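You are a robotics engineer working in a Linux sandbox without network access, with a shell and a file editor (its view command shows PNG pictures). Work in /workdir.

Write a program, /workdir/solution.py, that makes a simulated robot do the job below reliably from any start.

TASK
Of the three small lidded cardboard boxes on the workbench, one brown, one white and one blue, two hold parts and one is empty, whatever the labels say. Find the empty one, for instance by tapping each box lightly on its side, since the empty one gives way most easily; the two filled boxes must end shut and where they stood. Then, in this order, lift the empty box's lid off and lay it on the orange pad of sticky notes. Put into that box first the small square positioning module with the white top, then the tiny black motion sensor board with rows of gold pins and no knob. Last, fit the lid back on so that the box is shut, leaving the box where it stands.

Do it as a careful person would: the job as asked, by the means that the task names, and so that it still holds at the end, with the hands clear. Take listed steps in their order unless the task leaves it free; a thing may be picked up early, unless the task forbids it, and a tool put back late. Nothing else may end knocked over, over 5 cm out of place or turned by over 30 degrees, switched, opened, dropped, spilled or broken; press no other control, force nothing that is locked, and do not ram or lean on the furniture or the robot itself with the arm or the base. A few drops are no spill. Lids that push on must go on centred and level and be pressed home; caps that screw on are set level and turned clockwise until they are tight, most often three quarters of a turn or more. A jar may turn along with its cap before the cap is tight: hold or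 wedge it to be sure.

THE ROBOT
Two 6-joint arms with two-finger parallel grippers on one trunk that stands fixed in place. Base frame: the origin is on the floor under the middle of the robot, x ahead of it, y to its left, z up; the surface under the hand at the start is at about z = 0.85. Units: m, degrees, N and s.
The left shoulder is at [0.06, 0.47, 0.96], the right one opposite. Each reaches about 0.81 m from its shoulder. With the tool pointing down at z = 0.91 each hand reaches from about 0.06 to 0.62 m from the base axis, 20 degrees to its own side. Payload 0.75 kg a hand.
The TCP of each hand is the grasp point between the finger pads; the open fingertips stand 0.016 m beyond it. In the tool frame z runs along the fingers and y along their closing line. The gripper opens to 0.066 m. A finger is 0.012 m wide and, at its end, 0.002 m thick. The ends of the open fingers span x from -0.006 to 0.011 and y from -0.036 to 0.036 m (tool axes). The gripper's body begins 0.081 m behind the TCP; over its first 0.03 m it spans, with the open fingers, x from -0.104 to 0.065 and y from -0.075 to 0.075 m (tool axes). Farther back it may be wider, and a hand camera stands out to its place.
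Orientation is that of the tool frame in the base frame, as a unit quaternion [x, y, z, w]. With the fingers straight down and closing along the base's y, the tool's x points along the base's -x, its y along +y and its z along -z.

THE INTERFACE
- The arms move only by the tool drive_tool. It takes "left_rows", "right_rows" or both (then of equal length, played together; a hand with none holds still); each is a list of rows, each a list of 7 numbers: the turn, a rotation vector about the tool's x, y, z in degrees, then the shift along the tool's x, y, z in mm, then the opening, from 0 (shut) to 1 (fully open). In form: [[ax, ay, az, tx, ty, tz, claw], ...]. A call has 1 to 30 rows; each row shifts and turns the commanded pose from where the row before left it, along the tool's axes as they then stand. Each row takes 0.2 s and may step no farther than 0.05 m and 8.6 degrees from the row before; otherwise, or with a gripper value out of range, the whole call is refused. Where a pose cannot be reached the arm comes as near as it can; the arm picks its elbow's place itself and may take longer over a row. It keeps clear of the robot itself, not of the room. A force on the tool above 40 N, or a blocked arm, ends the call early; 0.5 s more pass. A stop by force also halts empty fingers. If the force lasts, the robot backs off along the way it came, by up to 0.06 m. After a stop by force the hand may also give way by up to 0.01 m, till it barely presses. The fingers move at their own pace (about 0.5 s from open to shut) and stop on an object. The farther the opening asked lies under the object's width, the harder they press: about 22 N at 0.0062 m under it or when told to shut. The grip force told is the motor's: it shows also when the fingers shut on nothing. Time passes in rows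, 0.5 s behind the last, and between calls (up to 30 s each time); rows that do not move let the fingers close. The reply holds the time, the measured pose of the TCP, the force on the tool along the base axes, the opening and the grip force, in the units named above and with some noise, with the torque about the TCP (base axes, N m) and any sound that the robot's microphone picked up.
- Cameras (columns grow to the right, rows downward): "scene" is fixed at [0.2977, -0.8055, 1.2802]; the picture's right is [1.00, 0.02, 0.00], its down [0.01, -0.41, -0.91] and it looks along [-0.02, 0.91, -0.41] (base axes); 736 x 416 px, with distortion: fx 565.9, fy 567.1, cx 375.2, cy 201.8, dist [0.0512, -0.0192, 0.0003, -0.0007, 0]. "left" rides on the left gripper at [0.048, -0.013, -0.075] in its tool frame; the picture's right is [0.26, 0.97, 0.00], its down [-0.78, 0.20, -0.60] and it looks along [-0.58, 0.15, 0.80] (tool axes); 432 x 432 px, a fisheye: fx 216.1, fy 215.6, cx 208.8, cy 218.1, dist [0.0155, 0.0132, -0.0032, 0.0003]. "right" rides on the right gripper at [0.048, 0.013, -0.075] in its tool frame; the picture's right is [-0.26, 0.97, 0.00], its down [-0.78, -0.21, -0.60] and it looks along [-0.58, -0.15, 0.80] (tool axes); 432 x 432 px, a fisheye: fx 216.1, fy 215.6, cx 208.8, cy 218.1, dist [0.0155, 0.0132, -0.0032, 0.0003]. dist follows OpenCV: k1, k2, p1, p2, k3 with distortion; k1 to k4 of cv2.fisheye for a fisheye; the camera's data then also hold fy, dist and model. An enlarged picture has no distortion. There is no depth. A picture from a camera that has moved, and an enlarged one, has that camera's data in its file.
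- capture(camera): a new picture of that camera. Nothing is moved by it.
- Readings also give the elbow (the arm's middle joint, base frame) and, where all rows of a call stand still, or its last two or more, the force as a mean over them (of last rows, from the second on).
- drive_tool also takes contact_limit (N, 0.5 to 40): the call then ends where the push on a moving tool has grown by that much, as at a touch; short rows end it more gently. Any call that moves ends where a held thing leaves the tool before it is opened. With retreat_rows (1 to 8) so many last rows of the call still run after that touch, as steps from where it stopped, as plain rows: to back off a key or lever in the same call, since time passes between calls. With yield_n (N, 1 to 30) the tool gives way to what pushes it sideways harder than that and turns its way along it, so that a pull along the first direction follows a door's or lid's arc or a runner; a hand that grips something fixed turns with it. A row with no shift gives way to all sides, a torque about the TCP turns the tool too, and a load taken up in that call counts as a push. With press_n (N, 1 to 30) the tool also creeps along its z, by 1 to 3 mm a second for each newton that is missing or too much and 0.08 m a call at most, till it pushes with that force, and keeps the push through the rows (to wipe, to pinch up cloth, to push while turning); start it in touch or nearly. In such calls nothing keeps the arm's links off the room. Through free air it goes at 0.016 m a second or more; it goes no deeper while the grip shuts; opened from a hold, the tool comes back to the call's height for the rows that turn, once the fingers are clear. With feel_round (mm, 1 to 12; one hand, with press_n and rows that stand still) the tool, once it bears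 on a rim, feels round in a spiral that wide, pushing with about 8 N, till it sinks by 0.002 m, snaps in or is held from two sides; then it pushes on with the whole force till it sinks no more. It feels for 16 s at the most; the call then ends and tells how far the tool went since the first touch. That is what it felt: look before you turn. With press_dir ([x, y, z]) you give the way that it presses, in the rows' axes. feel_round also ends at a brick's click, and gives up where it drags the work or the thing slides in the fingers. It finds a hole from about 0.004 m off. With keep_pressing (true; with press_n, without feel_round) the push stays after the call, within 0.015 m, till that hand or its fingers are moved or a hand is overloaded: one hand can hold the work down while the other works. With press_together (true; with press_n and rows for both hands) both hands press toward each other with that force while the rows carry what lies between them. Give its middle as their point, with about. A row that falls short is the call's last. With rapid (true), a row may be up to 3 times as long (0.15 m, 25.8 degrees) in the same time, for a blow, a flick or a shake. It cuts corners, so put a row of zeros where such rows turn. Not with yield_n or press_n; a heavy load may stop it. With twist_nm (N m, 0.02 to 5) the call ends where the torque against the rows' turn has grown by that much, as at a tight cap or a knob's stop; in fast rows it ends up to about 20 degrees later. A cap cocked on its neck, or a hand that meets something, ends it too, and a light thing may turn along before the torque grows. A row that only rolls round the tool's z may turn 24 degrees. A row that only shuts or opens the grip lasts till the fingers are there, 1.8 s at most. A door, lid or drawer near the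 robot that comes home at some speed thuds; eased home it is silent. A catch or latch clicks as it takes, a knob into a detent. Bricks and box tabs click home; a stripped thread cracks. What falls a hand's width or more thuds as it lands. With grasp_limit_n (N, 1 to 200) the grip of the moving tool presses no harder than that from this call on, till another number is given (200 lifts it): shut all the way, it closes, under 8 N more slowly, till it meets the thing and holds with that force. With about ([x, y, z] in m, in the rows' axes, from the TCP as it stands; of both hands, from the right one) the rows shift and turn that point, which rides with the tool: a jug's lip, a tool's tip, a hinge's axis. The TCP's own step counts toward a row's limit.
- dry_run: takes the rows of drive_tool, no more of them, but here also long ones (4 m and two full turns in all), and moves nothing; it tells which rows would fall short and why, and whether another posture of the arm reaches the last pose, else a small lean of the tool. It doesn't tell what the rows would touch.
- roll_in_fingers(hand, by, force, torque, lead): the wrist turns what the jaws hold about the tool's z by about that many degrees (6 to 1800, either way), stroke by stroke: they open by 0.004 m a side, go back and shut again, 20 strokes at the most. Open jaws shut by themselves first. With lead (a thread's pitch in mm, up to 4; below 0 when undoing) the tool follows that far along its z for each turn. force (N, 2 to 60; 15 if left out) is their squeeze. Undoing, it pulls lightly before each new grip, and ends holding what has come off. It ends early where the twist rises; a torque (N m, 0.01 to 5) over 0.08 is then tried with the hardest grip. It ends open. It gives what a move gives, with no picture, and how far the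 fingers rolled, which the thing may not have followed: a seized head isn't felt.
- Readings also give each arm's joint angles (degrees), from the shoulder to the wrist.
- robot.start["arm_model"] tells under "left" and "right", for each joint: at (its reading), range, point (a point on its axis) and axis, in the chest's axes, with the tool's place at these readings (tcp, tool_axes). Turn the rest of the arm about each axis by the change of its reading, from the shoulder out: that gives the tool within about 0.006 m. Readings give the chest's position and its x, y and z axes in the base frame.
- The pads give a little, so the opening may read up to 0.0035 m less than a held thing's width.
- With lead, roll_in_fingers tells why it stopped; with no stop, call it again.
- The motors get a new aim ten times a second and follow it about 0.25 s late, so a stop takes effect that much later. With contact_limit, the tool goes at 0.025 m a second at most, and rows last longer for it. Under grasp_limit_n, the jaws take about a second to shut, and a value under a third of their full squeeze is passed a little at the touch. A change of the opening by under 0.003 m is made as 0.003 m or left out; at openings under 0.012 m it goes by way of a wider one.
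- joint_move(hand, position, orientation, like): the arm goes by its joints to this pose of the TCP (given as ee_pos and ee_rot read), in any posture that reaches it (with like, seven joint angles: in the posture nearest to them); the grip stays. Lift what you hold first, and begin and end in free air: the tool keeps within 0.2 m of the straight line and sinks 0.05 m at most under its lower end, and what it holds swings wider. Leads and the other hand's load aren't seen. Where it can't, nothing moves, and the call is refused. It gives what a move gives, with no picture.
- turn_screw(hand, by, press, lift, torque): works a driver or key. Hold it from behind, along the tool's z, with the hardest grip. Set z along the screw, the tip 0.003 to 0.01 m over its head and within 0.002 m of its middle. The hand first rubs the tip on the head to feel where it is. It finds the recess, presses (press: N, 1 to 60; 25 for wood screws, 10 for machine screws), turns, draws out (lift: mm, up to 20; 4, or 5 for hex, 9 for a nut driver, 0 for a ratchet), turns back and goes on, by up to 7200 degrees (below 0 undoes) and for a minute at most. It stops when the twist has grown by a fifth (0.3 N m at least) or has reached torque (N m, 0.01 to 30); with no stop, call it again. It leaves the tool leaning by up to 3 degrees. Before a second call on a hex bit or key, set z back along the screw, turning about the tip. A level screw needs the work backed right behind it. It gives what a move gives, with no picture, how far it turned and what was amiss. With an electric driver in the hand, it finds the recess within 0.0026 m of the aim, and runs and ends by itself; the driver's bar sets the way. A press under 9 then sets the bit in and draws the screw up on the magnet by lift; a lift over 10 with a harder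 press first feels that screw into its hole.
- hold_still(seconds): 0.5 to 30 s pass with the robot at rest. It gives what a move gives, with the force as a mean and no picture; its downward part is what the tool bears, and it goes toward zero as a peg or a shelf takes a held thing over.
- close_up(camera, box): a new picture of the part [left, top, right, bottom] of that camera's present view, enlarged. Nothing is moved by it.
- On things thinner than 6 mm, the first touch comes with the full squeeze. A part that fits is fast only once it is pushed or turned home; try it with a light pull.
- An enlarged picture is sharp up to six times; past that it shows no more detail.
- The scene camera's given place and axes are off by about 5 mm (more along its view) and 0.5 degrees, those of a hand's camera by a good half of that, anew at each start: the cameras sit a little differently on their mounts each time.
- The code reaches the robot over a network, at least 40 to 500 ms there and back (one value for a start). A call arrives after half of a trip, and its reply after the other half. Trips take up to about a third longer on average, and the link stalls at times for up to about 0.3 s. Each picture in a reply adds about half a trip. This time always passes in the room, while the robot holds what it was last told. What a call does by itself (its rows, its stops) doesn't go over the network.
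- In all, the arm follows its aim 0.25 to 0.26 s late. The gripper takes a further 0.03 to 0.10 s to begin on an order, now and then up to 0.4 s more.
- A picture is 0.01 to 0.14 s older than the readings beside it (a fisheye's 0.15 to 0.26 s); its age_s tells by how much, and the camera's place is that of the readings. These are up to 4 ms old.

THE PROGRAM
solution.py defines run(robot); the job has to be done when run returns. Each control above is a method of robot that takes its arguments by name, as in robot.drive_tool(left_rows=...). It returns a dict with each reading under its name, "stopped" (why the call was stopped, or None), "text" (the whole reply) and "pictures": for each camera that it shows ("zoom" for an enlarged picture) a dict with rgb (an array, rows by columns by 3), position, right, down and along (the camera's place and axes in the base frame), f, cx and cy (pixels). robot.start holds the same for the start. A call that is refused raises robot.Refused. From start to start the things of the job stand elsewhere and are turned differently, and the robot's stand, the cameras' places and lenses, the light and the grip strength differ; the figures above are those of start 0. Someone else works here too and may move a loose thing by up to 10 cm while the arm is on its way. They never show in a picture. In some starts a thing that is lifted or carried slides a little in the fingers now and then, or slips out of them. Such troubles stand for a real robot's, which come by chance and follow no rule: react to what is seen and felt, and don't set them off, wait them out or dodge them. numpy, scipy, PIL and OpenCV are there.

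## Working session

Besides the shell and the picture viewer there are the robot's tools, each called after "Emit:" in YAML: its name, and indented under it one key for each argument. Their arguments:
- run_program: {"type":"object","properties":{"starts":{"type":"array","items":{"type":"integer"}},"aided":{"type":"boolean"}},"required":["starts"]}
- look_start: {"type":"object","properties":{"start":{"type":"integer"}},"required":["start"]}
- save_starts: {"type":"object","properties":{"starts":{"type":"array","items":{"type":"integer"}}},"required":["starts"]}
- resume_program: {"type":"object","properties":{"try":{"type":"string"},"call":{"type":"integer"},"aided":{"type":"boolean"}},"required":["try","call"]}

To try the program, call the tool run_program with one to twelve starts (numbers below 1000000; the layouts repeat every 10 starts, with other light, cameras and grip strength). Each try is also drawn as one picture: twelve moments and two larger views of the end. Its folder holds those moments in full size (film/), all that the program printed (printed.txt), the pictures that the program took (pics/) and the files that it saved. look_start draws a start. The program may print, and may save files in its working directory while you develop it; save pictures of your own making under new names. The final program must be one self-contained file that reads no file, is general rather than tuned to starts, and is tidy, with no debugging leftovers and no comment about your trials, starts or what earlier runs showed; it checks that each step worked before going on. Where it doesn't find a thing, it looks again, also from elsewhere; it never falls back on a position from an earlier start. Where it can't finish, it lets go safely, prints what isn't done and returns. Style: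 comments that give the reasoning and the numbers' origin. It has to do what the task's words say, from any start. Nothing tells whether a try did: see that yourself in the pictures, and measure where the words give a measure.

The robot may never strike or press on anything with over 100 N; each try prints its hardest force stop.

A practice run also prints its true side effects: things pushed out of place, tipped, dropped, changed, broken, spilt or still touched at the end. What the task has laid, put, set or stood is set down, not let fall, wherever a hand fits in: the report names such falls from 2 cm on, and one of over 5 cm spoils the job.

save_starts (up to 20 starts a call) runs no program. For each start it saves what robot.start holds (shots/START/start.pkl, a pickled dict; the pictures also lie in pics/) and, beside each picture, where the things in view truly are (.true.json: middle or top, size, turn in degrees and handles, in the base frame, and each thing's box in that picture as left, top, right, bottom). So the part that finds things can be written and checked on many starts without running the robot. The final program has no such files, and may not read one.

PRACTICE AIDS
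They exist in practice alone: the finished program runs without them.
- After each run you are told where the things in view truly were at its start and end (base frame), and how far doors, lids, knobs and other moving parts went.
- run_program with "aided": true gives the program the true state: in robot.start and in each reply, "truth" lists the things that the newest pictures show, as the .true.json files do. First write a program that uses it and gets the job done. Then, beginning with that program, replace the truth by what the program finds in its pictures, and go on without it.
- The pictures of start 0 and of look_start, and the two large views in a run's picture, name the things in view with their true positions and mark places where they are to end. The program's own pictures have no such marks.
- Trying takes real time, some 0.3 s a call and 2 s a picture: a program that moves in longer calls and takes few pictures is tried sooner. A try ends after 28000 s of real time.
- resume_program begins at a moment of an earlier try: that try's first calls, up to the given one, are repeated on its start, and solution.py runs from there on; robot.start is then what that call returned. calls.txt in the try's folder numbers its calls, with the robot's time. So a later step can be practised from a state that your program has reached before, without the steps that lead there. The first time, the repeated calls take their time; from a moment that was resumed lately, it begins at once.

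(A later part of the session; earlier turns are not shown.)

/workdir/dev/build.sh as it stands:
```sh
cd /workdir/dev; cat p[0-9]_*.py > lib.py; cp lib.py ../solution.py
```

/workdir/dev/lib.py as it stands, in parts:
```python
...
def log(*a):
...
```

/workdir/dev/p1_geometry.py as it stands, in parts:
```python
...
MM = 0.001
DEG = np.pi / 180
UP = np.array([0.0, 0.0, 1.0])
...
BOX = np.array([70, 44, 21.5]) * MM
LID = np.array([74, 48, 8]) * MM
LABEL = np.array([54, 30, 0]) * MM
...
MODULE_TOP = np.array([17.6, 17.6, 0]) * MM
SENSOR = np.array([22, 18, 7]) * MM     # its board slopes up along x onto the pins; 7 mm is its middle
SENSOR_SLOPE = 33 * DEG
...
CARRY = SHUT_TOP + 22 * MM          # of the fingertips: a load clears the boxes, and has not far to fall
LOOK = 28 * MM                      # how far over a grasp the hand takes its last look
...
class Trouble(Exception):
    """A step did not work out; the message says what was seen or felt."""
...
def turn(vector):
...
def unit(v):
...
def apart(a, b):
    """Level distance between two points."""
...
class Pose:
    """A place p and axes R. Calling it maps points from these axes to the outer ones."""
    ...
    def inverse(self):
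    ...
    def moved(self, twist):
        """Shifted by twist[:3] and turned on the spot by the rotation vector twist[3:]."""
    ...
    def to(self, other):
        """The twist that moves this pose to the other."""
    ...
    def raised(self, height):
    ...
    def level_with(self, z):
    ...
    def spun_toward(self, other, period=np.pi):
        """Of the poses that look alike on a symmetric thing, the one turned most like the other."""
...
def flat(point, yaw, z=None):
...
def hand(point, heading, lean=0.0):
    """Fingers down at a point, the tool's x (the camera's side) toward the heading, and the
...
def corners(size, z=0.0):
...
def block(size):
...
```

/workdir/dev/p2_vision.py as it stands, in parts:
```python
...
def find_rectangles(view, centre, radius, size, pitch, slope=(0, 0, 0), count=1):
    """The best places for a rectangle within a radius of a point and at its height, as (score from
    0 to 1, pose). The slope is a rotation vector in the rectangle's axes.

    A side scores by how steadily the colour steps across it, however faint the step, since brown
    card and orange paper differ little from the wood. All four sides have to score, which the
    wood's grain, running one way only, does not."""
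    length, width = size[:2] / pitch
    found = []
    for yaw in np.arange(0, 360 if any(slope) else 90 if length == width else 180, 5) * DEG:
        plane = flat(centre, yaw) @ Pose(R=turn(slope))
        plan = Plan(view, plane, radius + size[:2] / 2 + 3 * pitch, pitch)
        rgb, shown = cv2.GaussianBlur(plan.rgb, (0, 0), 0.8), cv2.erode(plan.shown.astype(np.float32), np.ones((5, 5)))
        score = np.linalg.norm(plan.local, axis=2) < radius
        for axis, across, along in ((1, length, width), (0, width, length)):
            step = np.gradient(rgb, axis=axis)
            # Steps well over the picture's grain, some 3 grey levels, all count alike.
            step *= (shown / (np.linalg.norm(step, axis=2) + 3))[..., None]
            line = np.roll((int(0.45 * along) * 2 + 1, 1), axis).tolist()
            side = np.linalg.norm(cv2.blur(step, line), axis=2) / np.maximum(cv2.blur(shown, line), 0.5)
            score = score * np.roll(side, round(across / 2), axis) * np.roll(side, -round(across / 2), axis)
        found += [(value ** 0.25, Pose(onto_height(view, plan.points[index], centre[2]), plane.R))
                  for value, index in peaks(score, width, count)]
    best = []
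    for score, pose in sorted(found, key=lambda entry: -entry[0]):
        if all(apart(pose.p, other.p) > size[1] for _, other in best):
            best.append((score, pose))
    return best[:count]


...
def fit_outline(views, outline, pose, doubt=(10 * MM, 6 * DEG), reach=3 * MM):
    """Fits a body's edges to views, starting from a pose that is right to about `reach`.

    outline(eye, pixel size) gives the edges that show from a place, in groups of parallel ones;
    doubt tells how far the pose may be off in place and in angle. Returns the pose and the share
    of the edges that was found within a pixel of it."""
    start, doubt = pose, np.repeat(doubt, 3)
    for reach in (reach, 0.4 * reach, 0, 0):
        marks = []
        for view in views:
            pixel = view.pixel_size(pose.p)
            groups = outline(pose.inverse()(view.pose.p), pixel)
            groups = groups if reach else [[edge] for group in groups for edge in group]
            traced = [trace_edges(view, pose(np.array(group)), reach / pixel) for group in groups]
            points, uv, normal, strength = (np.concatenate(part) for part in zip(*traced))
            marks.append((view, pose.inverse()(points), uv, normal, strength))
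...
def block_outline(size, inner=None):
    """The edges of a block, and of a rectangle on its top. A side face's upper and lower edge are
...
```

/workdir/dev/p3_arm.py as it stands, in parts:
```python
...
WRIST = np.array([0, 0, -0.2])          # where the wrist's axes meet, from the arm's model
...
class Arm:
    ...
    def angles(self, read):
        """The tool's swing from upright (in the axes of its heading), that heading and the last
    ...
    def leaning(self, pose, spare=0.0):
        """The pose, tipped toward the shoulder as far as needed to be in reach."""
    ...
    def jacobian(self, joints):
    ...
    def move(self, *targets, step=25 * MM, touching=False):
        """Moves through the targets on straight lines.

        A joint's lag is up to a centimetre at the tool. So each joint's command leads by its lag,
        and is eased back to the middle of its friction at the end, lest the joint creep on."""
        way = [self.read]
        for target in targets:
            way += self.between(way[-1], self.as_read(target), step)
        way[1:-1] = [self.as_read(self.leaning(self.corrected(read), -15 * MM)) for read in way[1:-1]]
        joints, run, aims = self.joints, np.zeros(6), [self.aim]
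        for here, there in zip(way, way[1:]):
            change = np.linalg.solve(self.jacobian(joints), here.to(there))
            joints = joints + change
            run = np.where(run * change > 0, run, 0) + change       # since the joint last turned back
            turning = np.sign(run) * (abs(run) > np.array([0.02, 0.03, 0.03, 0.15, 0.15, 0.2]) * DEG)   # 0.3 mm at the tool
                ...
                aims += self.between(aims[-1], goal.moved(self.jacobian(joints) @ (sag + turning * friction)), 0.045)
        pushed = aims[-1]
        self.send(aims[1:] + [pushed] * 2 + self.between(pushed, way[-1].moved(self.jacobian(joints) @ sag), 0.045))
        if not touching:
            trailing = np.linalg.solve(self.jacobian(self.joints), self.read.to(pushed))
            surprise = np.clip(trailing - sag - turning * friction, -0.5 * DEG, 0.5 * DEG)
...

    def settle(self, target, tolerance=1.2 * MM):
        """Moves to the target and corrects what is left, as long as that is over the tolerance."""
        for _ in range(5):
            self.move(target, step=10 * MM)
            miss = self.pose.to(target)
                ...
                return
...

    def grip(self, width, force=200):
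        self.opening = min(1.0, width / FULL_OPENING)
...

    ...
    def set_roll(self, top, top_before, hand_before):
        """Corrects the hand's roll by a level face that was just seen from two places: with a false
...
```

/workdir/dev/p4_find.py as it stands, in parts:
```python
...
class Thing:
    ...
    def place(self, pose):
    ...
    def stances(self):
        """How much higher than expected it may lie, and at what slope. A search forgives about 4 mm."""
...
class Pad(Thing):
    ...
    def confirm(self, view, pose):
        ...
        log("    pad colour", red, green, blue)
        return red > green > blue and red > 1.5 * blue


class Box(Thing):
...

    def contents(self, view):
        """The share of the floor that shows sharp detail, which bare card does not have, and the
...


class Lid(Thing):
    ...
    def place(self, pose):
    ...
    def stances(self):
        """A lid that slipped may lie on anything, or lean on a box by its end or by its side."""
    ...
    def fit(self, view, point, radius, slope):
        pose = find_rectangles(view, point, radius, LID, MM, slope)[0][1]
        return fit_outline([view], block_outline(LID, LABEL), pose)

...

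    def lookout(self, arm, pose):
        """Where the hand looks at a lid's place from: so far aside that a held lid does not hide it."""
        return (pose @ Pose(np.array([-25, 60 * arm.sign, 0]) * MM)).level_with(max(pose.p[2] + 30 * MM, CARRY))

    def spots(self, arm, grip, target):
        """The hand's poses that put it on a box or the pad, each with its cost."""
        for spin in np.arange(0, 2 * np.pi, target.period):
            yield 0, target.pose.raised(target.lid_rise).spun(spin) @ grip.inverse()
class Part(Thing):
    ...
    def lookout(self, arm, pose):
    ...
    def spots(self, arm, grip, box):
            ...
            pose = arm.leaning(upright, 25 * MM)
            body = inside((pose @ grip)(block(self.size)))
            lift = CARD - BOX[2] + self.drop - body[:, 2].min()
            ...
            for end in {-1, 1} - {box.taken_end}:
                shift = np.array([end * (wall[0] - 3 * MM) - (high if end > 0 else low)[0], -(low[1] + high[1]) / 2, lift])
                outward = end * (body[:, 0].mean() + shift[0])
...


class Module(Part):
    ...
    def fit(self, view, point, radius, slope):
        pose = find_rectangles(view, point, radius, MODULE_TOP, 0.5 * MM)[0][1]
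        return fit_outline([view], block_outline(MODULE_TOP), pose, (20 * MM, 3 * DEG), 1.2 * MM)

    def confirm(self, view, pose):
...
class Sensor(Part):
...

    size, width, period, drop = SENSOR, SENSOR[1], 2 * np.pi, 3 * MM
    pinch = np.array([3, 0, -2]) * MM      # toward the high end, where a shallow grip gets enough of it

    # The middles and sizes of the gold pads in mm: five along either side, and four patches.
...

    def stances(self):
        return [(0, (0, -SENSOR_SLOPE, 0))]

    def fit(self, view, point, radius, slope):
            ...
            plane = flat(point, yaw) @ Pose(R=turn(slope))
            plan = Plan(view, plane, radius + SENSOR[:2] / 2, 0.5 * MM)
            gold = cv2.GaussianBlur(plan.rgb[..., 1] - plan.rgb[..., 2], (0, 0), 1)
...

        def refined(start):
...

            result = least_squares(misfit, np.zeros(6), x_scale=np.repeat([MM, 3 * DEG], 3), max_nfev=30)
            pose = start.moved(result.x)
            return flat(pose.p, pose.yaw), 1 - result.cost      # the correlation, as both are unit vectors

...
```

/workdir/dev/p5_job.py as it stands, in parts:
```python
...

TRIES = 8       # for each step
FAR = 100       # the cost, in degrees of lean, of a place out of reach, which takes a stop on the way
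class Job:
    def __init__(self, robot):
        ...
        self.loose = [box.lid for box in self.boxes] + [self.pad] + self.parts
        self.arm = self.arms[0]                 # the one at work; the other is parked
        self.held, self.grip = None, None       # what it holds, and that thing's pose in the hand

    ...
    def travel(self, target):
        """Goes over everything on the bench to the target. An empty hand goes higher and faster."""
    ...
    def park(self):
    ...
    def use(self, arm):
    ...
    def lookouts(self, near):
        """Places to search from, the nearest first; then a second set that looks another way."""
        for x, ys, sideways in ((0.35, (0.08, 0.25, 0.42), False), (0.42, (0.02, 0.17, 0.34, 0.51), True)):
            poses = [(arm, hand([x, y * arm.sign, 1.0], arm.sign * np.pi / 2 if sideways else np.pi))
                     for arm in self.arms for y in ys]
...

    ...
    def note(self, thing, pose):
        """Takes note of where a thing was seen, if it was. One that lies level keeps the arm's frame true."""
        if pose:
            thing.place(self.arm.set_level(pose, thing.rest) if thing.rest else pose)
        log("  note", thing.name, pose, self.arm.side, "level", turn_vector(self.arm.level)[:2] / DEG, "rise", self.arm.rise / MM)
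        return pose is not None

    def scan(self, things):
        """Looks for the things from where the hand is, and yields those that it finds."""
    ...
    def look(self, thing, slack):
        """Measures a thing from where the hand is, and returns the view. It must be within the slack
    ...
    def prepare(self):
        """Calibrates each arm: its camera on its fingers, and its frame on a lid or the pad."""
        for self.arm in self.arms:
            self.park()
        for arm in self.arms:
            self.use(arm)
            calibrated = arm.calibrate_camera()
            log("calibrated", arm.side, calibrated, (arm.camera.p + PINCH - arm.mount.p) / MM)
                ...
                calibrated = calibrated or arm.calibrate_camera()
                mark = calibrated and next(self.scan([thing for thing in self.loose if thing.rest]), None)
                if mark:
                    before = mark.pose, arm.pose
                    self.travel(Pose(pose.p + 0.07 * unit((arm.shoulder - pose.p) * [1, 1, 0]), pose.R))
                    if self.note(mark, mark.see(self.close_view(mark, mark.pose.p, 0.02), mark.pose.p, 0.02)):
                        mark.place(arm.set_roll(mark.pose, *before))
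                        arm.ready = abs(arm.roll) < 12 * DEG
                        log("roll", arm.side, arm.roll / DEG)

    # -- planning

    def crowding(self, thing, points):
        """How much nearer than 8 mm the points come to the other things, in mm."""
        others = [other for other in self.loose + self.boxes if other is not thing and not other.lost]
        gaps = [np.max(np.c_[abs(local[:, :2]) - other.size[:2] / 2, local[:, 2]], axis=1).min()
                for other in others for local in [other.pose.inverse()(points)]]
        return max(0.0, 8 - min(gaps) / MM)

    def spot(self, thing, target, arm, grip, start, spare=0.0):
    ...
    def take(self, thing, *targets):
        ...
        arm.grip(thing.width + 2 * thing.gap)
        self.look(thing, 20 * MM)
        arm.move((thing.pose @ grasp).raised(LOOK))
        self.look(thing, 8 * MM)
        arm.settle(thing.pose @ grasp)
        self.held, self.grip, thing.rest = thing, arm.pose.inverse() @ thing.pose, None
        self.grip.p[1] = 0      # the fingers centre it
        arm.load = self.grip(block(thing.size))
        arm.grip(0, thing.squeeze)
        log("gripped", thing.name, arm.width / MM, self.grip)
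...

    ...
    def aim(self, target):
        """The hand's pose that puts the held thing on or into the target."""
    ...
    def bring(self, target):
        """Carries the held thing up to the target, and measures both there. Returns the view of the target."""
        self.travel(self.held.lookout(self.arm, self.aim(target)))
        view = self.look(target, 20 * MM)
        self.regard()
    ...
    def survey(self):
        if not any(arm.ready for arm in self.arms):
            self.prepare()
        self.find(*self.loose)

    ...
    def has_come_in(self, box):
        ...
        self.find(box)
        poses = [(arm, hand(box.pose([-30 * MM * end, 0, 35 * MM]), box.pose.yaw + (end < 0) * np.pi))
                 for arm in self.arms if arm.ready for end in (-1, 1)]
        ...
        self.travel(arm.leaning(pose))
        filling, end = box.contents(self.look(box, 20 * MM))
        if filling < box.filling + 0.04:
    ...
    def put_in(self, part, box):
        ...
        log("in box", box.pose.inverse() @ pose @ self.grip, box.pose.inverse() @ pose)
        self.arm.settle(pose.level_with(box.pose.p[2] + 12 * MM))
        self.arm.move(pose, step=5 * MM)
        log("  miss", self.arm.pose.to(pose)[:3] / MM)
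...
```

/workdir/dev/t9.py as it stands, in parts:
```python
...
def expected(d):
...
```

View /workdir/dev/m1.png

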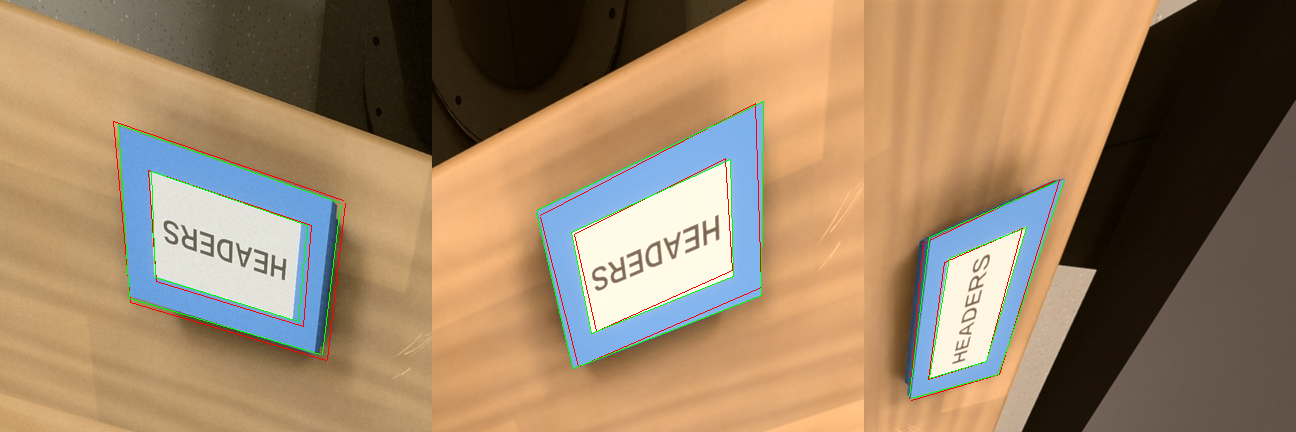

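```bash
cd /workdir/dev; cat > ed.py <<'E'
class F:
    def __init__(s,n): s.n='/workdir/dev/'+n; s.t=open(s.n).read()
    def __enter__(s): return s
    def __exit__(s,*e):
        if e[0] is None: open(s.n,'w').write(s.t)
    def rep(s,a,b):
        assert s.t.count(a)==1,(s.t.count(a),a); s.t=s.t.replace(a,b)
    def cut(s,a,b,new):
        assert s.t.count(a)==1,(s.t.count(a),a); i=s.t.index(a); j=s.t.index(b,i+len(a)) if b else len(s.t); s.t=s.t[:i]+new+s.t[j:]
E
python3 - <<'E'
from ed import F
with F('p2_vision.py') as f:
    f.rep("for reach in (reach, 0.4 * reach, 0, 0):","for reach in (reach, reach, 0.4 * reach, 0, 0):")
with F('p1_geometry.py') as f:
    f.cut("SENSOR = ","CARD =","SENSOR = np.array([23.5, 18, 13]) * MM\n")
with F('p3_arm.py') as f:
    f.rep("""        pushed = aims[-1]
""","""        pushed, j0 = aims[-1], self.joints  #dev
        pushed = aims[-1]
""")
    f.rep("""        if not touching:
""","""        log("J", self.side, int(touching), *[f"{x:.3f}" for x in np.r_[apart(way[-1](WRIST), self.shoulder), np.r_[j0, self.joints, run, sag, friction, np.linalg.solve(self.jacobian(self.joints), self.read.to(way[-1]))] / DEG, turning, len(way)]])
        if not touching:
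""")
    f.cut("        for _ in range(5):\n            self.move(target, step=10","    def grip(","""        for tries_left in range(5)[::-1]:
            self.move(target, step=10 * MM)
            miss = self.pose.to(target)
            off = max(np.hypot(*miss[:2]), abs(miss[2]))
            log("settle", miss[:3] / MM, miss[3:] / DEG)
            if off < tolerance and np.linalg.norm(miss[3:]) < 1.5 * DEG:
                return
            if off > tolerance + (3 + 1.5 * tries_left) * MM:       # more than friction: something is in the way
                raise Trouble(f"the {self.side} hand stays {off / MM:.0f} mm off its aim")

""")
with F('p4_find.py') as f:
    f.rep("red > 1.5 * blue","red > 1.2 * blue")
    f.rep("""        return fit_outline([view], block_outline(MODULE_TOP), pose, (20 * MM, 3 * DEG), 1.2 * MM)
""","""        pose, quality = fit_outline([view], block_outline(MODULE_TOP), pose, (20 * MM, 3 * DEG), 1.2 * MM)
        return flat(pose.p, pose.yaw), quality      # so small a face tells its tilt only to some degrees
""")
    f.rep("""    pinch = np.array([3, 0, -2]) * MM      # toward the high end, where a shallow grip gets enough of it
""","""    pinch = np.array([0.5, 0, -8.5]) * MM
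    BOARD = Pose(np.array([-2.4, 0, -6]) * MM, turn([0, -33 * DEG, 0]))     # its middle and slope
""")
    f.rep("return [(0, (0, -SENSOR_SLOPE, 0))]","return super().stances()[:1]")
    f.rep("""        found = []
        for yaw in np.arange(0, 360, 8) * DEG:
            plane = flat(point, yaw) @ Pose(R=turn(slope))
""","""        found, point = [], point + UP * self.BOARD.p[2]
        for yaw in np.arange(0, 360, 8) * DEG:
            plane = flat(point, yaw) @ Pose(R=self.BOARD.R)
""")
    f.rep("radius + SENSOR[:2] / 2","radius + np.array([13, 11]) * MM")
    f.rep("""            pose = start.moved(result.x)
            return flat(pose.p, pose.yaw), 1""","""            board = start.moved(result.x)
            return flat(board.p, board.yaw) @ Pose(-self.BOARD.p), 1""")
    f.rep("""    def lookout(self, arm, pose):
        return pose.level_with(CARRY + 5 * MM)
""","""    def lookout(self, arm, pose):
        return pose.level_with(CARRY + 5 * MM)
""")
    f.rep("body = inside((pose @ grip)(block(self.size)))","body = inside((pose @ grip)(block(self.size + [8 * MM, 8 * MM, 0])))      # with a berth for errors")
    f.rep("(wall[0] - 3 * MM)","(wall[0] - 1.5 * MM)")
    f.rep("""    def contents(self, view):""","""    def lookout(self, arm, pose):
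        \"\"\"Where a hand that is turned like this pose has the whole box clear of its fingers.\"\"\"
        ahead = unit(pose.R[:, 0] * [1, 1, 0])
        back = (self.pose(corners(BOX)) - self.pose.p) @ ahead
        return arm.leaning(Pose(self.pose.p - ahead * (back.max() + 10 * MM), pose.R).level_with(CARRY + 5 * MM))

    def contents(self, view):""")
with F('p5_job.py') as f:
    f.cut("                mark = calibrated and","    # -- planning","""                mark = calibrated and next(self.scan([thing for thing in self.loose if thing.rest]), None)
                if mark:
                    self.align(mark)

    def align(self, mark):
        \"\"\"Looks at a level thing from either side of it, with the hand turned alike.\"\"\"
        arm, sights = self.arm, []
        heading = arm.plane(mark.pose.p) @ [-1, 0, 0]
        middle = arm.leaning(hand(mark.pose.p + 0.03 * heading + 0.08 * UP, np.arctan2(heading[1], heading[0])), 10 * MM)
        for side in (-1, 1):
            self.travel(middle @ Pose([-0.05, 0.035 * side, 0]).level_with(0))
            self.look(mark, 35 * MM)
            sights.append((mark.pose, arm.pose))
        mark.place(arm.set_roll(mark.pose, *sights[0]))
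        arm.ready = True
        log("roll", arm.side, arm.roll / DEG)

""")
    f.rep("""        heading = arm.plane(mark.pose.p) @ [-1, 0, 0]
        middle = arm.leaning(hand(mark.pose.p + 0.03 * heading + 0.08 * UP, np.arctan2(heading[1], heading[0])), 10 * MM)
        for side in (-1, 1):
            self.travel(middle @ Pose([-0.05, 0.035 * side, 0]).level_with(0))
""","""        middle = arm.leaning(hand(mark.pose.p + 0.07 * UP, arm.sign * np.pi / 2) @ Pose([-0.025, 0, 0]), 30 * MM)
        for side in (-1, 1):
            self.travel(middle @ Pose([0, 0.03 * side, 0]))
""")
    f.rep("""        if not any(arm.ready for arm in self.arms):
            self.prepare()
""","""        self.prepare()
""")
    f.rep("""        for self.arm in self.arms:
            self.park()
        for arm in self.arms:
            self.use(arm)
""","""        for arm in (arm for arm in self.arms if not arm.ready):
            self.use(arm)
            self.park()
""")
    f.rep("self.arm = self.arms[0]                 # the one at work; the other is parked","self.arm = self.arms[1]                 # the one at work; it is parked before the other moves")
    f.rep("if other is not thing and not other.lost]","if other is not thing and other.pose]")
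    f.rep("""        self.look(thing, 20 * MM)
        arm.move((thing.pose @ grasp).raised(LOOK))
        self.look(thing, 8 * MM)
""","""        self.look(thing, 20 * MM)
        before = thing.pose, arm.pose
        arm.move((thing.pose @ grasp).raised(LOOK))
        self.look(thing, 8 * MM)
        if thing.rest:
            thing.place(arm.set_roll(thing.pose, *before))
            log("roll", arm.side, arm.roll / DEG)
""")
    f.rep("""        if pose:
            self.grip = arm.pose.inverse() @ pose.spun_toward(expected, thing.period)
""","""        if pose:
            pose = Pose(pose.p, expected.R) if thing in self.parts else pose.spun_toward(expected)
            self.grip = arm.pose.inverse() @ pose
""")
    f.rep("""        self.travel(self.held.lookout(self.arm, self.aim(target)))
""","""        self.travel((target if self.held in self.parts else self.held).lookout(self.arm, self.aim(target)))
""")
    f.cut("        poses = [(arm, hand(box.pose([-30","        filling, end","""        poses = [(arm, arm.pose.to(pose)[3:], box.lookout(arm, pose)) for arm in self.arms if arm.ready
                 for pose in (hand(box.pose.p, box.pose.yaw + spin) for spin in (0, np.pi))]
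        arm, _, pose = min(poses, key=lambda entry: entry[2].tilt + 0.3 * abs(entry[0].angles(entry[2])[2]) + 0.2 * (entry[0] is not self.arm))
        self.use(arm)
        self.travel(pose)
""")
    f.rep("""        self.arm.settle(pose.level_with(box.pose.p[2] + 12 * MM))
""","""        self.travel(pose.level_with(CARRY))
        self.arm.settle(pose.level_with(box.pose.p[2] + 12 * MM), 1.5 * MM)
""")
E
sh build.sh; cd ..; python3 dev/v.py 4 0.8 016:75,76,77,78,79,80,81,82
```

```text
(no output)
```

View /workdir/dev/m1.png

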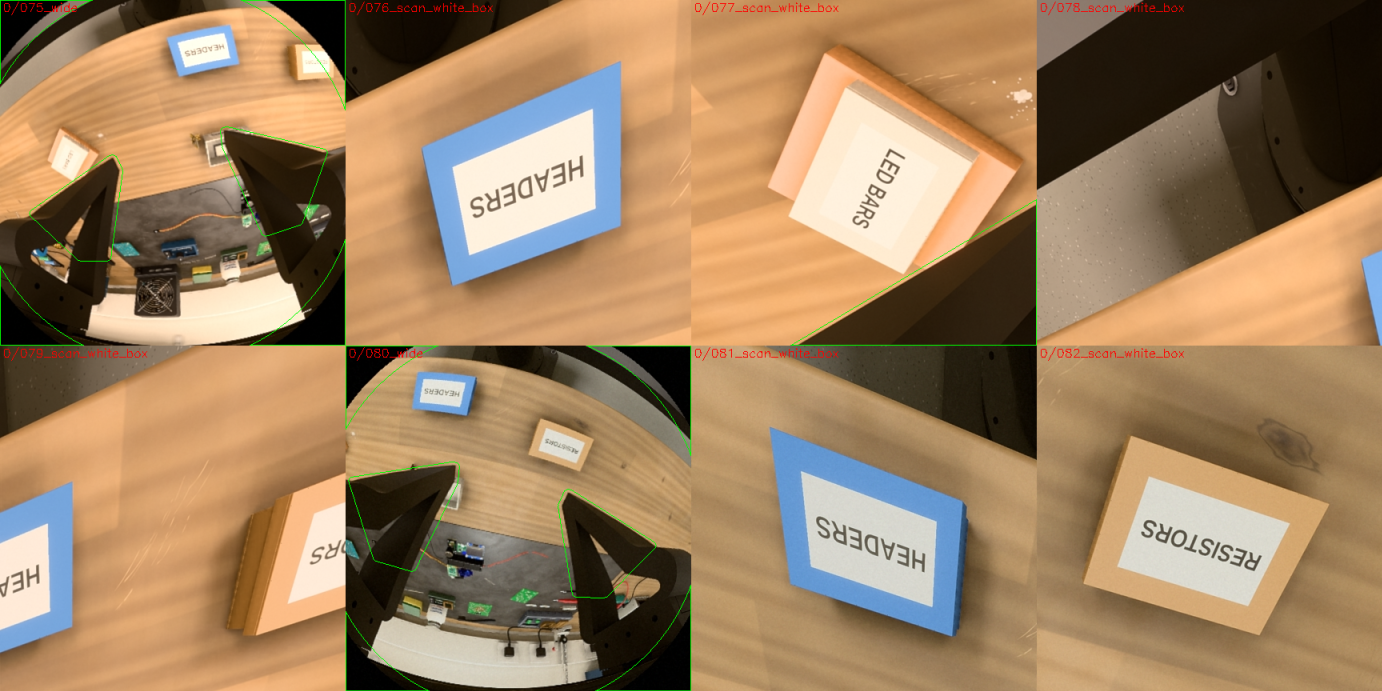

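```bash
cd /workdir/dev; python3 - <<'E'
from ed import F
with F('p5_job.py') as f:
    f.rep("for x, ys, sideways in ((0.35, (0.08, 0.25, 0.42), False), (0.42, (0.02, 0.17, 0.34, 0.51), True)):","for x, ys, sideways in ((0.375, (0.08, 0.25, 0.42), False), (0.4, (0.02, 0.17, 0.34, 0.51), True)):")
    f.rep("hand([x, y * arm.sign, 1.0],","hand([x, y * arm.sign, 1.04],")
    f.rep("""        poses = [(arm, arm.pose.to(pose)[3:], box.lookout(arm, pose)) for arm in self.arms if arm.ready
                 for pose in (hand(box.pose.p, box.pose.yaw + spin) for spin in (0, np.pi))]
        arm, _, pose = min(poses, key=lambda entry: entry[2].tilt + 0.3 * abs(entry[0].angles(entry[2])[2]) + 0.2 * (entry[0] is not self.arm))
""","""        poses = [(arm, box.lookout(arm, hand(box.pose.p, box.pose.yaw + spin)))
                 for arm in self.arms if arm.ready for spin in (0, np.pi)]
        arm, pose = min(poses, key=lambda entry: entry[1].tilt + 0.3 * abs(entry[0].angles(entry[1])[2]) + 0.2 * (entry[0] is not self.arm))
""")
    f.rep("TRIES = 8 ","TRIES = 4 ")
E
sh build.sh; cat > L.sh <<'E'
grep -v -e '^    ' -e '  view' -e guesses -e 'note.*None' -e '^J ' /workdir/runs/$1*/log.txt | grep -v -E "${2:-NOTHING}" | cut -c1-170
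E
```

```text
(no output)
```

Emit:
run_program:
  starts: [1,2,3]

```text
start 1: the program ran to its end; ended at 107 s after 58 calls; force stops 0; side effects: none; picture: runs/017_start1/film.png
truly, at the start (base frame, m): 
truly, at the end (base frame, m): box lid middle [0.38, 0.039, 0.869], turned -90.0 degrees; sticky notes middle [0.293, -0.118, 0.855], turned 144.0 degrees; positioning module middle [0.432, 0.132, 0.853], turned -139.0 degrees; parts box middle [0.38, 0.039, 0.861], turned -90.0 degrees; motion sensor board middle [0.378, -0.123, 0.856], turned 39.0 degrees; box lid middle [0.28, 0.199, 0.869], turned -90.0 degrees; parts box middle [0.28, 0.199, 0.861], turned -90.0 degrees; probe lead middle [0.542, 0.474, 0.857]; brass tip cleaner middle [0.56, -0.56, 0.863], turned -90.0 degrees; soldering iron middle [0.629, -0.475, 0.891], turned 0.0 degrees; iron cord middle [0.551, -0.632, 0.857]; probe lead middle [0.61, 0.445, 0.86]; solder spool middle [0.57, -0.655, 0.888], turned to -0.0 degrees (shut 0.0, open 360.0); solder reel stand middle [0.57, -0.655, 0.874], turned -90.0 degrees; test probe middle [0.615, 0.315, 0.857], turned -90.0 degrees; header board middle [0.63, -0.345, 0.858], turned -90.0 degrees
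truly, parts that move: meter dial turns from -60 (shut) to 60 (open) degrees: -60 at the start, -60 to -60 on the way, -60 at the end; encoder knob turns from 0 (shut) to 360 (open) degrees: 0 at the start, 0 to 0 on the way, 0 at the end; solder spool turns from 0 (shut) to 360 (open) degrees: -0 at the start, -0 to -0 on the way, -0 at the end; servo tester switch turns from -12 (shut) to 12 (open) degrees: -12 at the start, -12 to -12 on the way, -12 at the end
Trouble: the white lid is not where it was.
Trouble: the white lid is not where it was.
Trouble: the white lid is not where it was.
Trouble: the white lid is not where it was.
Giving up (no success in 4 tries). Not done: find the empty box and lay its lid on the pad; put the positioning module in; put the motion sensor board in; fit the lid back on.

start 2: the program ran to its end; ended at 327 s after 172 calls; force stops 0; side effects: none; picture: runs/017_start2/film.png
truly, at the start (base frame, m): box lid middle [0.38, -0.039, 0.869], turned -90.0 degrees; sticky notes middle [0.312, -0.309, 0.855], turned 141.0 degrees; positioning module middle [0.434, -0.06, 0.853], turned 85.0 degrees; parts box middle [0.38, -0.039, 0.861], turned -90.0 degrees; motion sensor board middle [0.426, -0.271, 0.856], turned 142.0 degrees; box lid middle [0.28, 0.121, 0.869], turned -90.0 degrees; box lid middle [0.25, -0.039, 0.869], turned -90.0 degrees; parts box middle [0.28, 0.121, 0.861], turned -90.0 degrees; parts box middle [0.25, -0.039, 0.861], turned -90.0 degrees; soldering iron middle [0.629, -0.425, 0.891], turned 0.0 degrees; header board middle [0.63, -0.295, 0.858], turned -90.0 degrees; encoder knob middle [0.509, 0.019, 0.875], turned to 0.0 degrees (shut 0.0, open 360.0); black lead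 middle [0.499, -0.033, 0.864]; rotary encoder middle [0.513, 0.019, 0.859], turned -87.0 degrees; display module middle [0.513, 0.066, 0.854], turned -88.0 degrees; servo plug middle [0.573, -0.186, 0.853], turned 0.0 degrees
truly, at the end (base frame, m): box lid middle [0.38, -0.039, 0.869], turned -90.0 degrees; sticky notes middle [0.312, -0.309, 0.855], turned 141.0 degrees; positioning module middle [0.381, -0.048, 0.855], turned 89.0 degrees; parts box middle [0.38, -0.039, 0.861], turned -90.0 degrees; motion sensor board middle [0.382, -0.025, 0.858], turned 90.0 degrees; probe lead middle [0.542, 0.524, 0.857]; brass tip cleaner middle [0.56, -0.51, 0.863], turned -90.0 degrees; solder wire middle [0.538, -0.602, 0.876]; iron cord middle [0.551, -0.582, 0.857]; solder spool middle [0.57, -0.605, 0.888], turned to -0.0 degrees (shut 0.0, open 360.0); soldering iron middle [0.629, -0.425, 0.891], turned 0.0 degrees; box lid middle [0.28, 0.121, 0.869], turned -90.0 degrees; solder reel stand middle [0.57, -0.605, 0.874], turned -90.0 degrees; probe lead middle [0.61, 0.495, 0.86]; parts box middle [0.28, 0.121, 0.861], turned -90.0 degrees; test probe middle [0.615, 0.365, 0.857], turned -90.0 degrees
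truly, parts that move: encoder knob turns from 0 (shut) to 360 (open) degrees: 0 at the start, 0 to 0 on the way, 0 at the end; servo tester switch turns from -12 (shut) to 12 (open) degrees: -12 at the start, -12 to -12 on the way, -12 at the end; servo tester dial turns from -90 (shut) to 90 (open) degrees: 0 at the start, 0 to 0 on the way, 0 at the end; solder spool turns from 0 (shut) to 360 (open) degrees: -0 at the start, -0 to -0 on the way, -0 at the end; meter dial turns from -60 (shut) to 60 (open) degrees: -60 at the start, -60 to -60 on the way, -60 at the end
The white box is empty.
Done: both parts are in the white box, and it is shut.

start 3: the program ran to its end; ended at 210 s after 102 calls; force stops 0; side effects: none; picture: runs/017_start3/film.png
truly, at the start (base frame, m): box lid middle [0.38, 0.044, 0.869], turned -90.0 degrees; sticky notes middle [0.256, -0.132, 0.855], turned -22.0 degrees; positioning module middle [0.328, 0.102, 0.853], turned 42.0 degrees; parts box middle [0.38, 0.044, 0.861], turned -90.0 degrees; motion sensor board middle [0.392, -0.116, 0.856], turned -65.0 degrees; box lid middle [0.25, 0.044, 0.869], turned -90.0 degrees; parts box middle [0.25, 0.044, 0.861], turned -90.0 degrees; box lid middle [0.28, 0.204, 0.869], turned -90.0 degrees; parts box middle [0.28, 0.204, 0.861], turned -90.0 degrees; black lead middle [0.499, -0.083, 0.864]; red lead middle [0.503, 0.095, 0.865]; encoder knob middle [0.509, -0.031, 0.875], turned to 0.0 degrees (shut 0.0, open 360.0); rotary encoder middle [0.513, -0.031, 0.859], turned -87.0 degrees; display module middle [0.513, 0.016, 0.854], turned -88.0 degrees; protective film middle [0.513, 0.012, 0.86], turned -88.0 degrees; charger board middle [0.516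, -0.01, 0.854], turned -89.0 degrees
truly, at the end (base frame, m): box lid middle [0.38, 0.044, 0.869], turned -90.0 degrees; sticky notes middle [0.256, -0.132, 0.855], turned -22.0 degrees; positioning module middle [0.328, 0.102, 0.853], turned 42.0 degrees; parts box middle [0.38, 0.044, 0.861], turned -90.0 degrees; motion sensor board middle [0.392, -0.116, 0.856], turned -65.0 degrees; box lid middle [0.28, 0.204, 0.869], turned -90.0 degrees; parts box middle [0.28, 0.204, 0.861], turned -90.0 degrees; probe lead middle [0.542, 0.474, 0.857]; brass tip cleaner middle [0.56, -0.56, 0.863], turned -90.0 degrees; soldering iron middle [0.629, -0.475, 0.891], turned 0.0 degrees; probe lead middle [0.61, 0.445, 0.86]; iron cord middle [0.552, -0.632, 0.857]; solder spool middle [0.57, -0.655, 0.888], turned to -0.0 degrees (shut 0.0, open 360.0); test probe middle [0.615, 0.315, 0.857], turned -90.0 degrees; solder reel stand middle [0.57, -0.655, 0.874], turned -90.0 degrees; header board middle [0.63, -0.345, 0.858], turned -90.0 degrees
truly, parts that move: encoder knob turns from 0 (shut) to 360 (open) degrees: 0 at the start, 0 to 0 on the way, 0 at the end; meter dial turns from -60 (shut) to 60 (open) degrees: -60 at the start, -60 to -60 on the way, -60 at the end; servo tester switch turns from -12 (shut) to 12 (open) degrees: -12 at the start, -12 to -12 on the way, -12 at the end; servo tester dial turns from -90 (shut) to 90 (open) degrees: 0 at the start, 0 to 0 on the way, 0 at the end; solder spool turns from 0 (shut) to 360 (open) degrees: -0 at the start, -0 to -0 on the way, -0 at the end; plus contact spring slides from 0 (shut) to 2 (open) mm: -0 at the start, -0 to -0 on the way, -0 at the end
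Trouble: the white lid is not where it was.
Trouble: the white lid is not where it was.
Trouble: the white lid is not where it was.
Trouble: the white lid is not where it was.
Giving up (no success in 4 tries). Not done: find the empty box and lay its lid on the pad; put the positioning module in; put the motion sensor board in; fit the lid back on.
```

```bash
cd /workdir; for s in 1 3; do grep -A4 'look white lid' runs/017_start$s/log.txt | head -12| cut -c1-140; done; ls runs/017_start[13]/views | grep look_white | tr '\n' ' '; python3 dev/v.py 4 0.8 017_start1:look_white 017_start3:look_white
```

```text
  view 3 look white lid
    fit white lid 0.00 <[380.3  40.9 874.5] yaw 90.6 tilt [-0.8 -1.5]> 0.53
    fit white lid -4.00 <[380.3  40.9 874.5] yaw 90.6 tilt [-0.8 -1.4]> 0.53
    fit white lid 4.00 <[380.3  40.9 874.5] yaw 90.6 tilt [-0.8 -1.5]> 0.53
  note white lid None left level [ 1.3 -0.3] rise 0.13
--
  view 8 look white lid
    fit white lid 0.00 <[380.4  41.3 874.1] yaw 90.6 tilt [-0.7 -1.4]> 0.48
    fit white lid -4.00 <[380.4  41.3 874.1] yaw 90.6 tilt [-0.7 -1.4]> 0.48
    fit white lid 4.00 <[380.4  41.2 874.2] yaw 90.6 tilt [-0.7 -1.4]> 0.48
  note white lid None left level [ 1.3 -0.1] rise -0.01
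--
  view 3 look white lid
    fit white lid 0.00 <[378.3  48.9 867.5] yaw 90.9 tilt [-1.3 -1. ]> 0.65
    fit white lid -4.00 <[380.5  48.9 865.5] yaw 90.3 tilt [2.3 1.8]> 0.94
    fit white lid 4.00 <[378.3  48.9 867.6] yaw 90.9 tilt [-1.3 -1. ]> 0.65
  note white lid <[380.5  48.9 865.5] yaw 90.3 tilt [2.3 1.8]> left level [-0.6 -3.1] rise 0.98
--
  view 4 look white lid
    fit white lid 0.00 <[383.3  50.1 873.2] yaw 89.9 tilt [ 0.2 -0.2]> 1.00
  note white lid <[383.3  50.1 873.2] yaw 89.9 tilt [ 0.2 -0.2]> left level [-0.6 -3.3] rise 0.96
roll left 1.64
J left 0 0.235 52.900 37.100 54.200 -0.100 78.100 -37.400 5.100 -23.100 112.300 0.200 94.200 6.700 -44.826 -64.261 63.101 3.367 20.067 -1.25
--
003_look_white_lid.pk 008_look_white_lid.pk 014_look_white_lid.pk 015_look_white_lid.pk 018_look_white_lid.pk 024_look_white_lid.pk 025_look_white_lid.pk 003_look_white_lid.pk 004_look_white_lid.pk 029_look_white_lid.pk 041_look_white_lid.pk 046_look_white_lid.pk 054_look_white_lid.pk 
```

View /workdir/dev/m1.png

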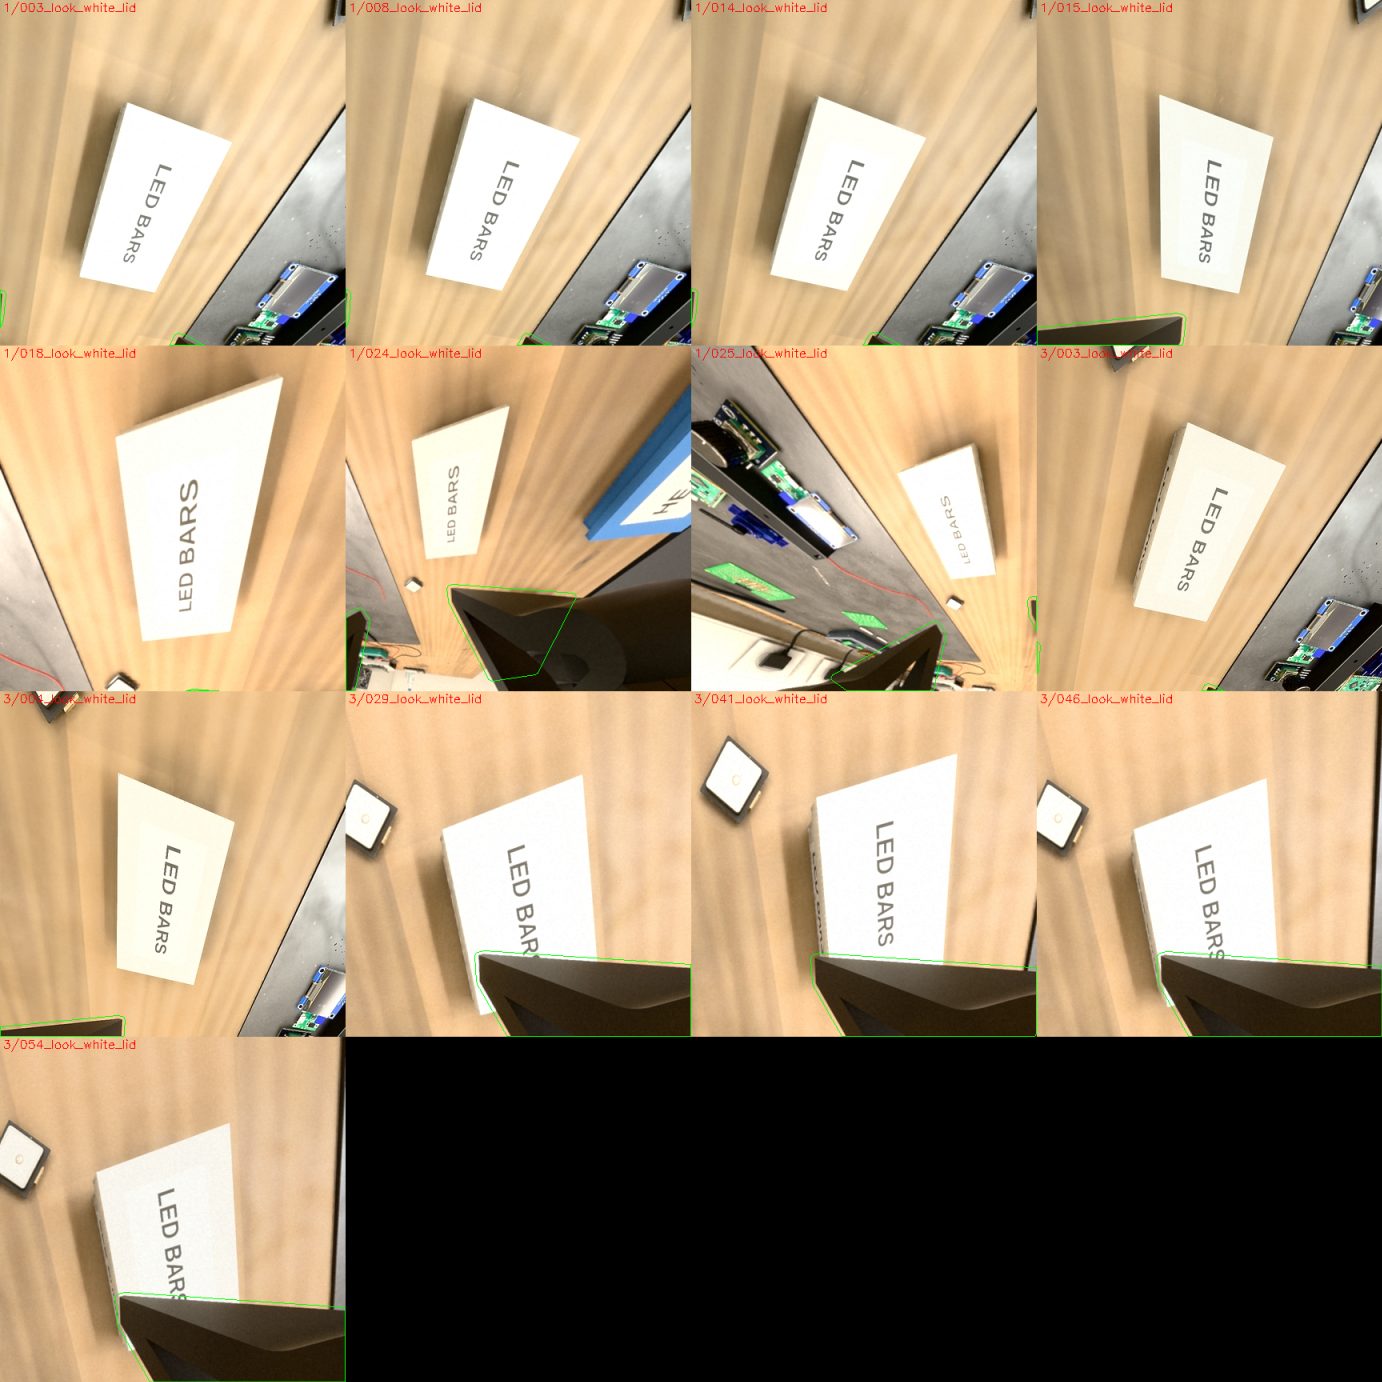

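```bash
cd /workdir/dev; python3 - <<'E'
from ed import F
with F('p4_find.py') as f:
    f.rep("""        return fit_outline([view], block_outline(LID, LABEL), pose)""","""        return fit_outline([view], block_outline(LID, None if self.colour == "white" else LABEL), pose)""")
    f.rep("[-25, 60 * arm.sign, 0]","[-42, 60 * arm.sign, 0]")
E
sh build.sh; sh L.sh 017_start2 'note' 
```

```text
STEP survey 0.00
calibrated left True [-2.3  4.8  6.4]
roll left -0.08
calibrated right True [ 1.5 -1.2 -3.9]
roll right -3.46
STEP open_if_empty white box 112.00
plan white lid 15.32 right <[382.  -36.2 866.5] yaw 92.2 tilt [0. 0.]>
roll right -1.45
settle [ 1.  -0.4  0.2] [ 0.5  0.3 -0.2]
gripped white lid 48.00 <[-0.5  0.  -6.6] yaw 0.2 tilt [-0.5  0.3]>
regard white lid <[ 0.3 -0.  -1. ] yaw 0.0 tilt [0.3 0.1]>
regard white lid <[ 0.1 -0.   0.2] yaw -0.0 tilt [-0.2 -0. ]>
  contents white box 0.84 0.069 4.22
regard white lid <[-0.1  0.  -0.1] yaw 0.0 tilt [0.1 0.1]>
settle [-0.4  0.4 -0.4] [-0.1  0.   0.3]
check white lid <[-1.  -1.1  0.9] yaw 0.0 tilt [-0.5  0.9]>
STEP put_in positioning module white box 162.80
plan positioning module 1.68 right <[426.3 -69.2 852.3] yaw 173.8 tilt [-0. -0.]>
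settle [-1.3  0.9  0.6] [ 0.4  0.  -0. ]
settle [-0.   0.4  0.7] [ 0.  0. -0.]
gripped positioning module 21.00 <[ 0.   0.  -5.2] yaw 90.0 tilt [-0. -0.]>
regard positioning module <[-0.1 -0.  -0.7] yaw 0.3 tilt [-0.   0.1]>
regard positioning module <[0.  0.  0.1] yaw 0.2 tilt [ 1.7 -1. ]>
in box <[ -9.6  -0.  -12.5] yaw 0.0 tilt [ 0. -0.]> <[ -9.5  -0.  -17.1] yaw 90.0 tilt [-0. -0.]>
settle [ 0.7  0.4 -1.8] [ 0.1 -0.  -0.1]
settle [-0.1  1.3  2.1] [ 0.4 -0.  -0.1]
settle [-0.2 -0.5  0.5] [ 0.1 -0.  -0.1]
  miss [-0.6  0.3 -1.4]
  contents white box 0.99 0.191 -20.32
STEP put_in motion sensor board white box 207.20
plan motion sensor board -2.29 right <[ 434.3 -273.9  850.7] yaw 53.8 tilt [-0.  0.]>
settle [-0.8 -0.8  0.2] [0.  0.1 0. ]
gripped motion sensor board 17.40 <[-0.6  0.  -8.7] yaw 180.0 tilt [0.  0.1]>
regard motion sensor board <[ 1.  -0.  -0.7] yaw 1.5 tilt [ 0.3 -0.5]>
regard motion sensor board <[-0.2  0.1  0.3] yaw 0.2 tilt [-0.2  1. ]>
in box <[13.3  0.  -4. ] yaw 90.0 tilt [-0.  0.]> <[ 13.4  -1.5 -12.4] yaw -90.0 tilt [-0.1 -0. ]>
settle [ 0.7 -1.3  1.2] [ 0.  -0.2 -0.1]
  miss [-2.1  0.9 -0.7]
  contents white box 0.97 0.357 5.02
STEP shut white box 266.60
plan white lid 41.09 right <[ 314.4 -309.5  861.5] yaw 141.4 tilt [0. 0.]>
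roll right -0.86
settle [ 0.1 -0.2  1.3] [-0.3  0.1  0.2]
settle [-2.1 -1.6 -1.3] [-0.2  0.4  0.2]
settle [-0.1 -0.1  0.3] [-0.1 -0.   0.6]
gripped white lid 47.70 <[ 0.   0.  -6.8] yaw -0.6 tilt [0.1 0.1]>
regard white lid <[-0.   0.1 -0.8] yaw 0.2 tilt [0.5 0.6]>
regard white lid <[ 0.  -0.   0.1] yaw -0.0 tilt [-0.1 -0.1]>
settle [-0.2  2.4  2.1] [ 0.5 -0.  -0. ]
settle [0.4 0.2 0.5] [ 0.2 -0.  -0.2]
settle [ 0.2  0.6 -0.3] [ 0.  -0.   0.1]
  miss [0.9 1.3 0.1]
  miss [ 0.3  0.1 -2.7]
  miss [-0.9 -0.9 -1.8]
  miss [-0.5 -0.2 -2.5]
check white lid <[ 0.5 -0.6  1.2] yaw -0.5 tilt [-0.  0.]>
STEP park 319.80
```

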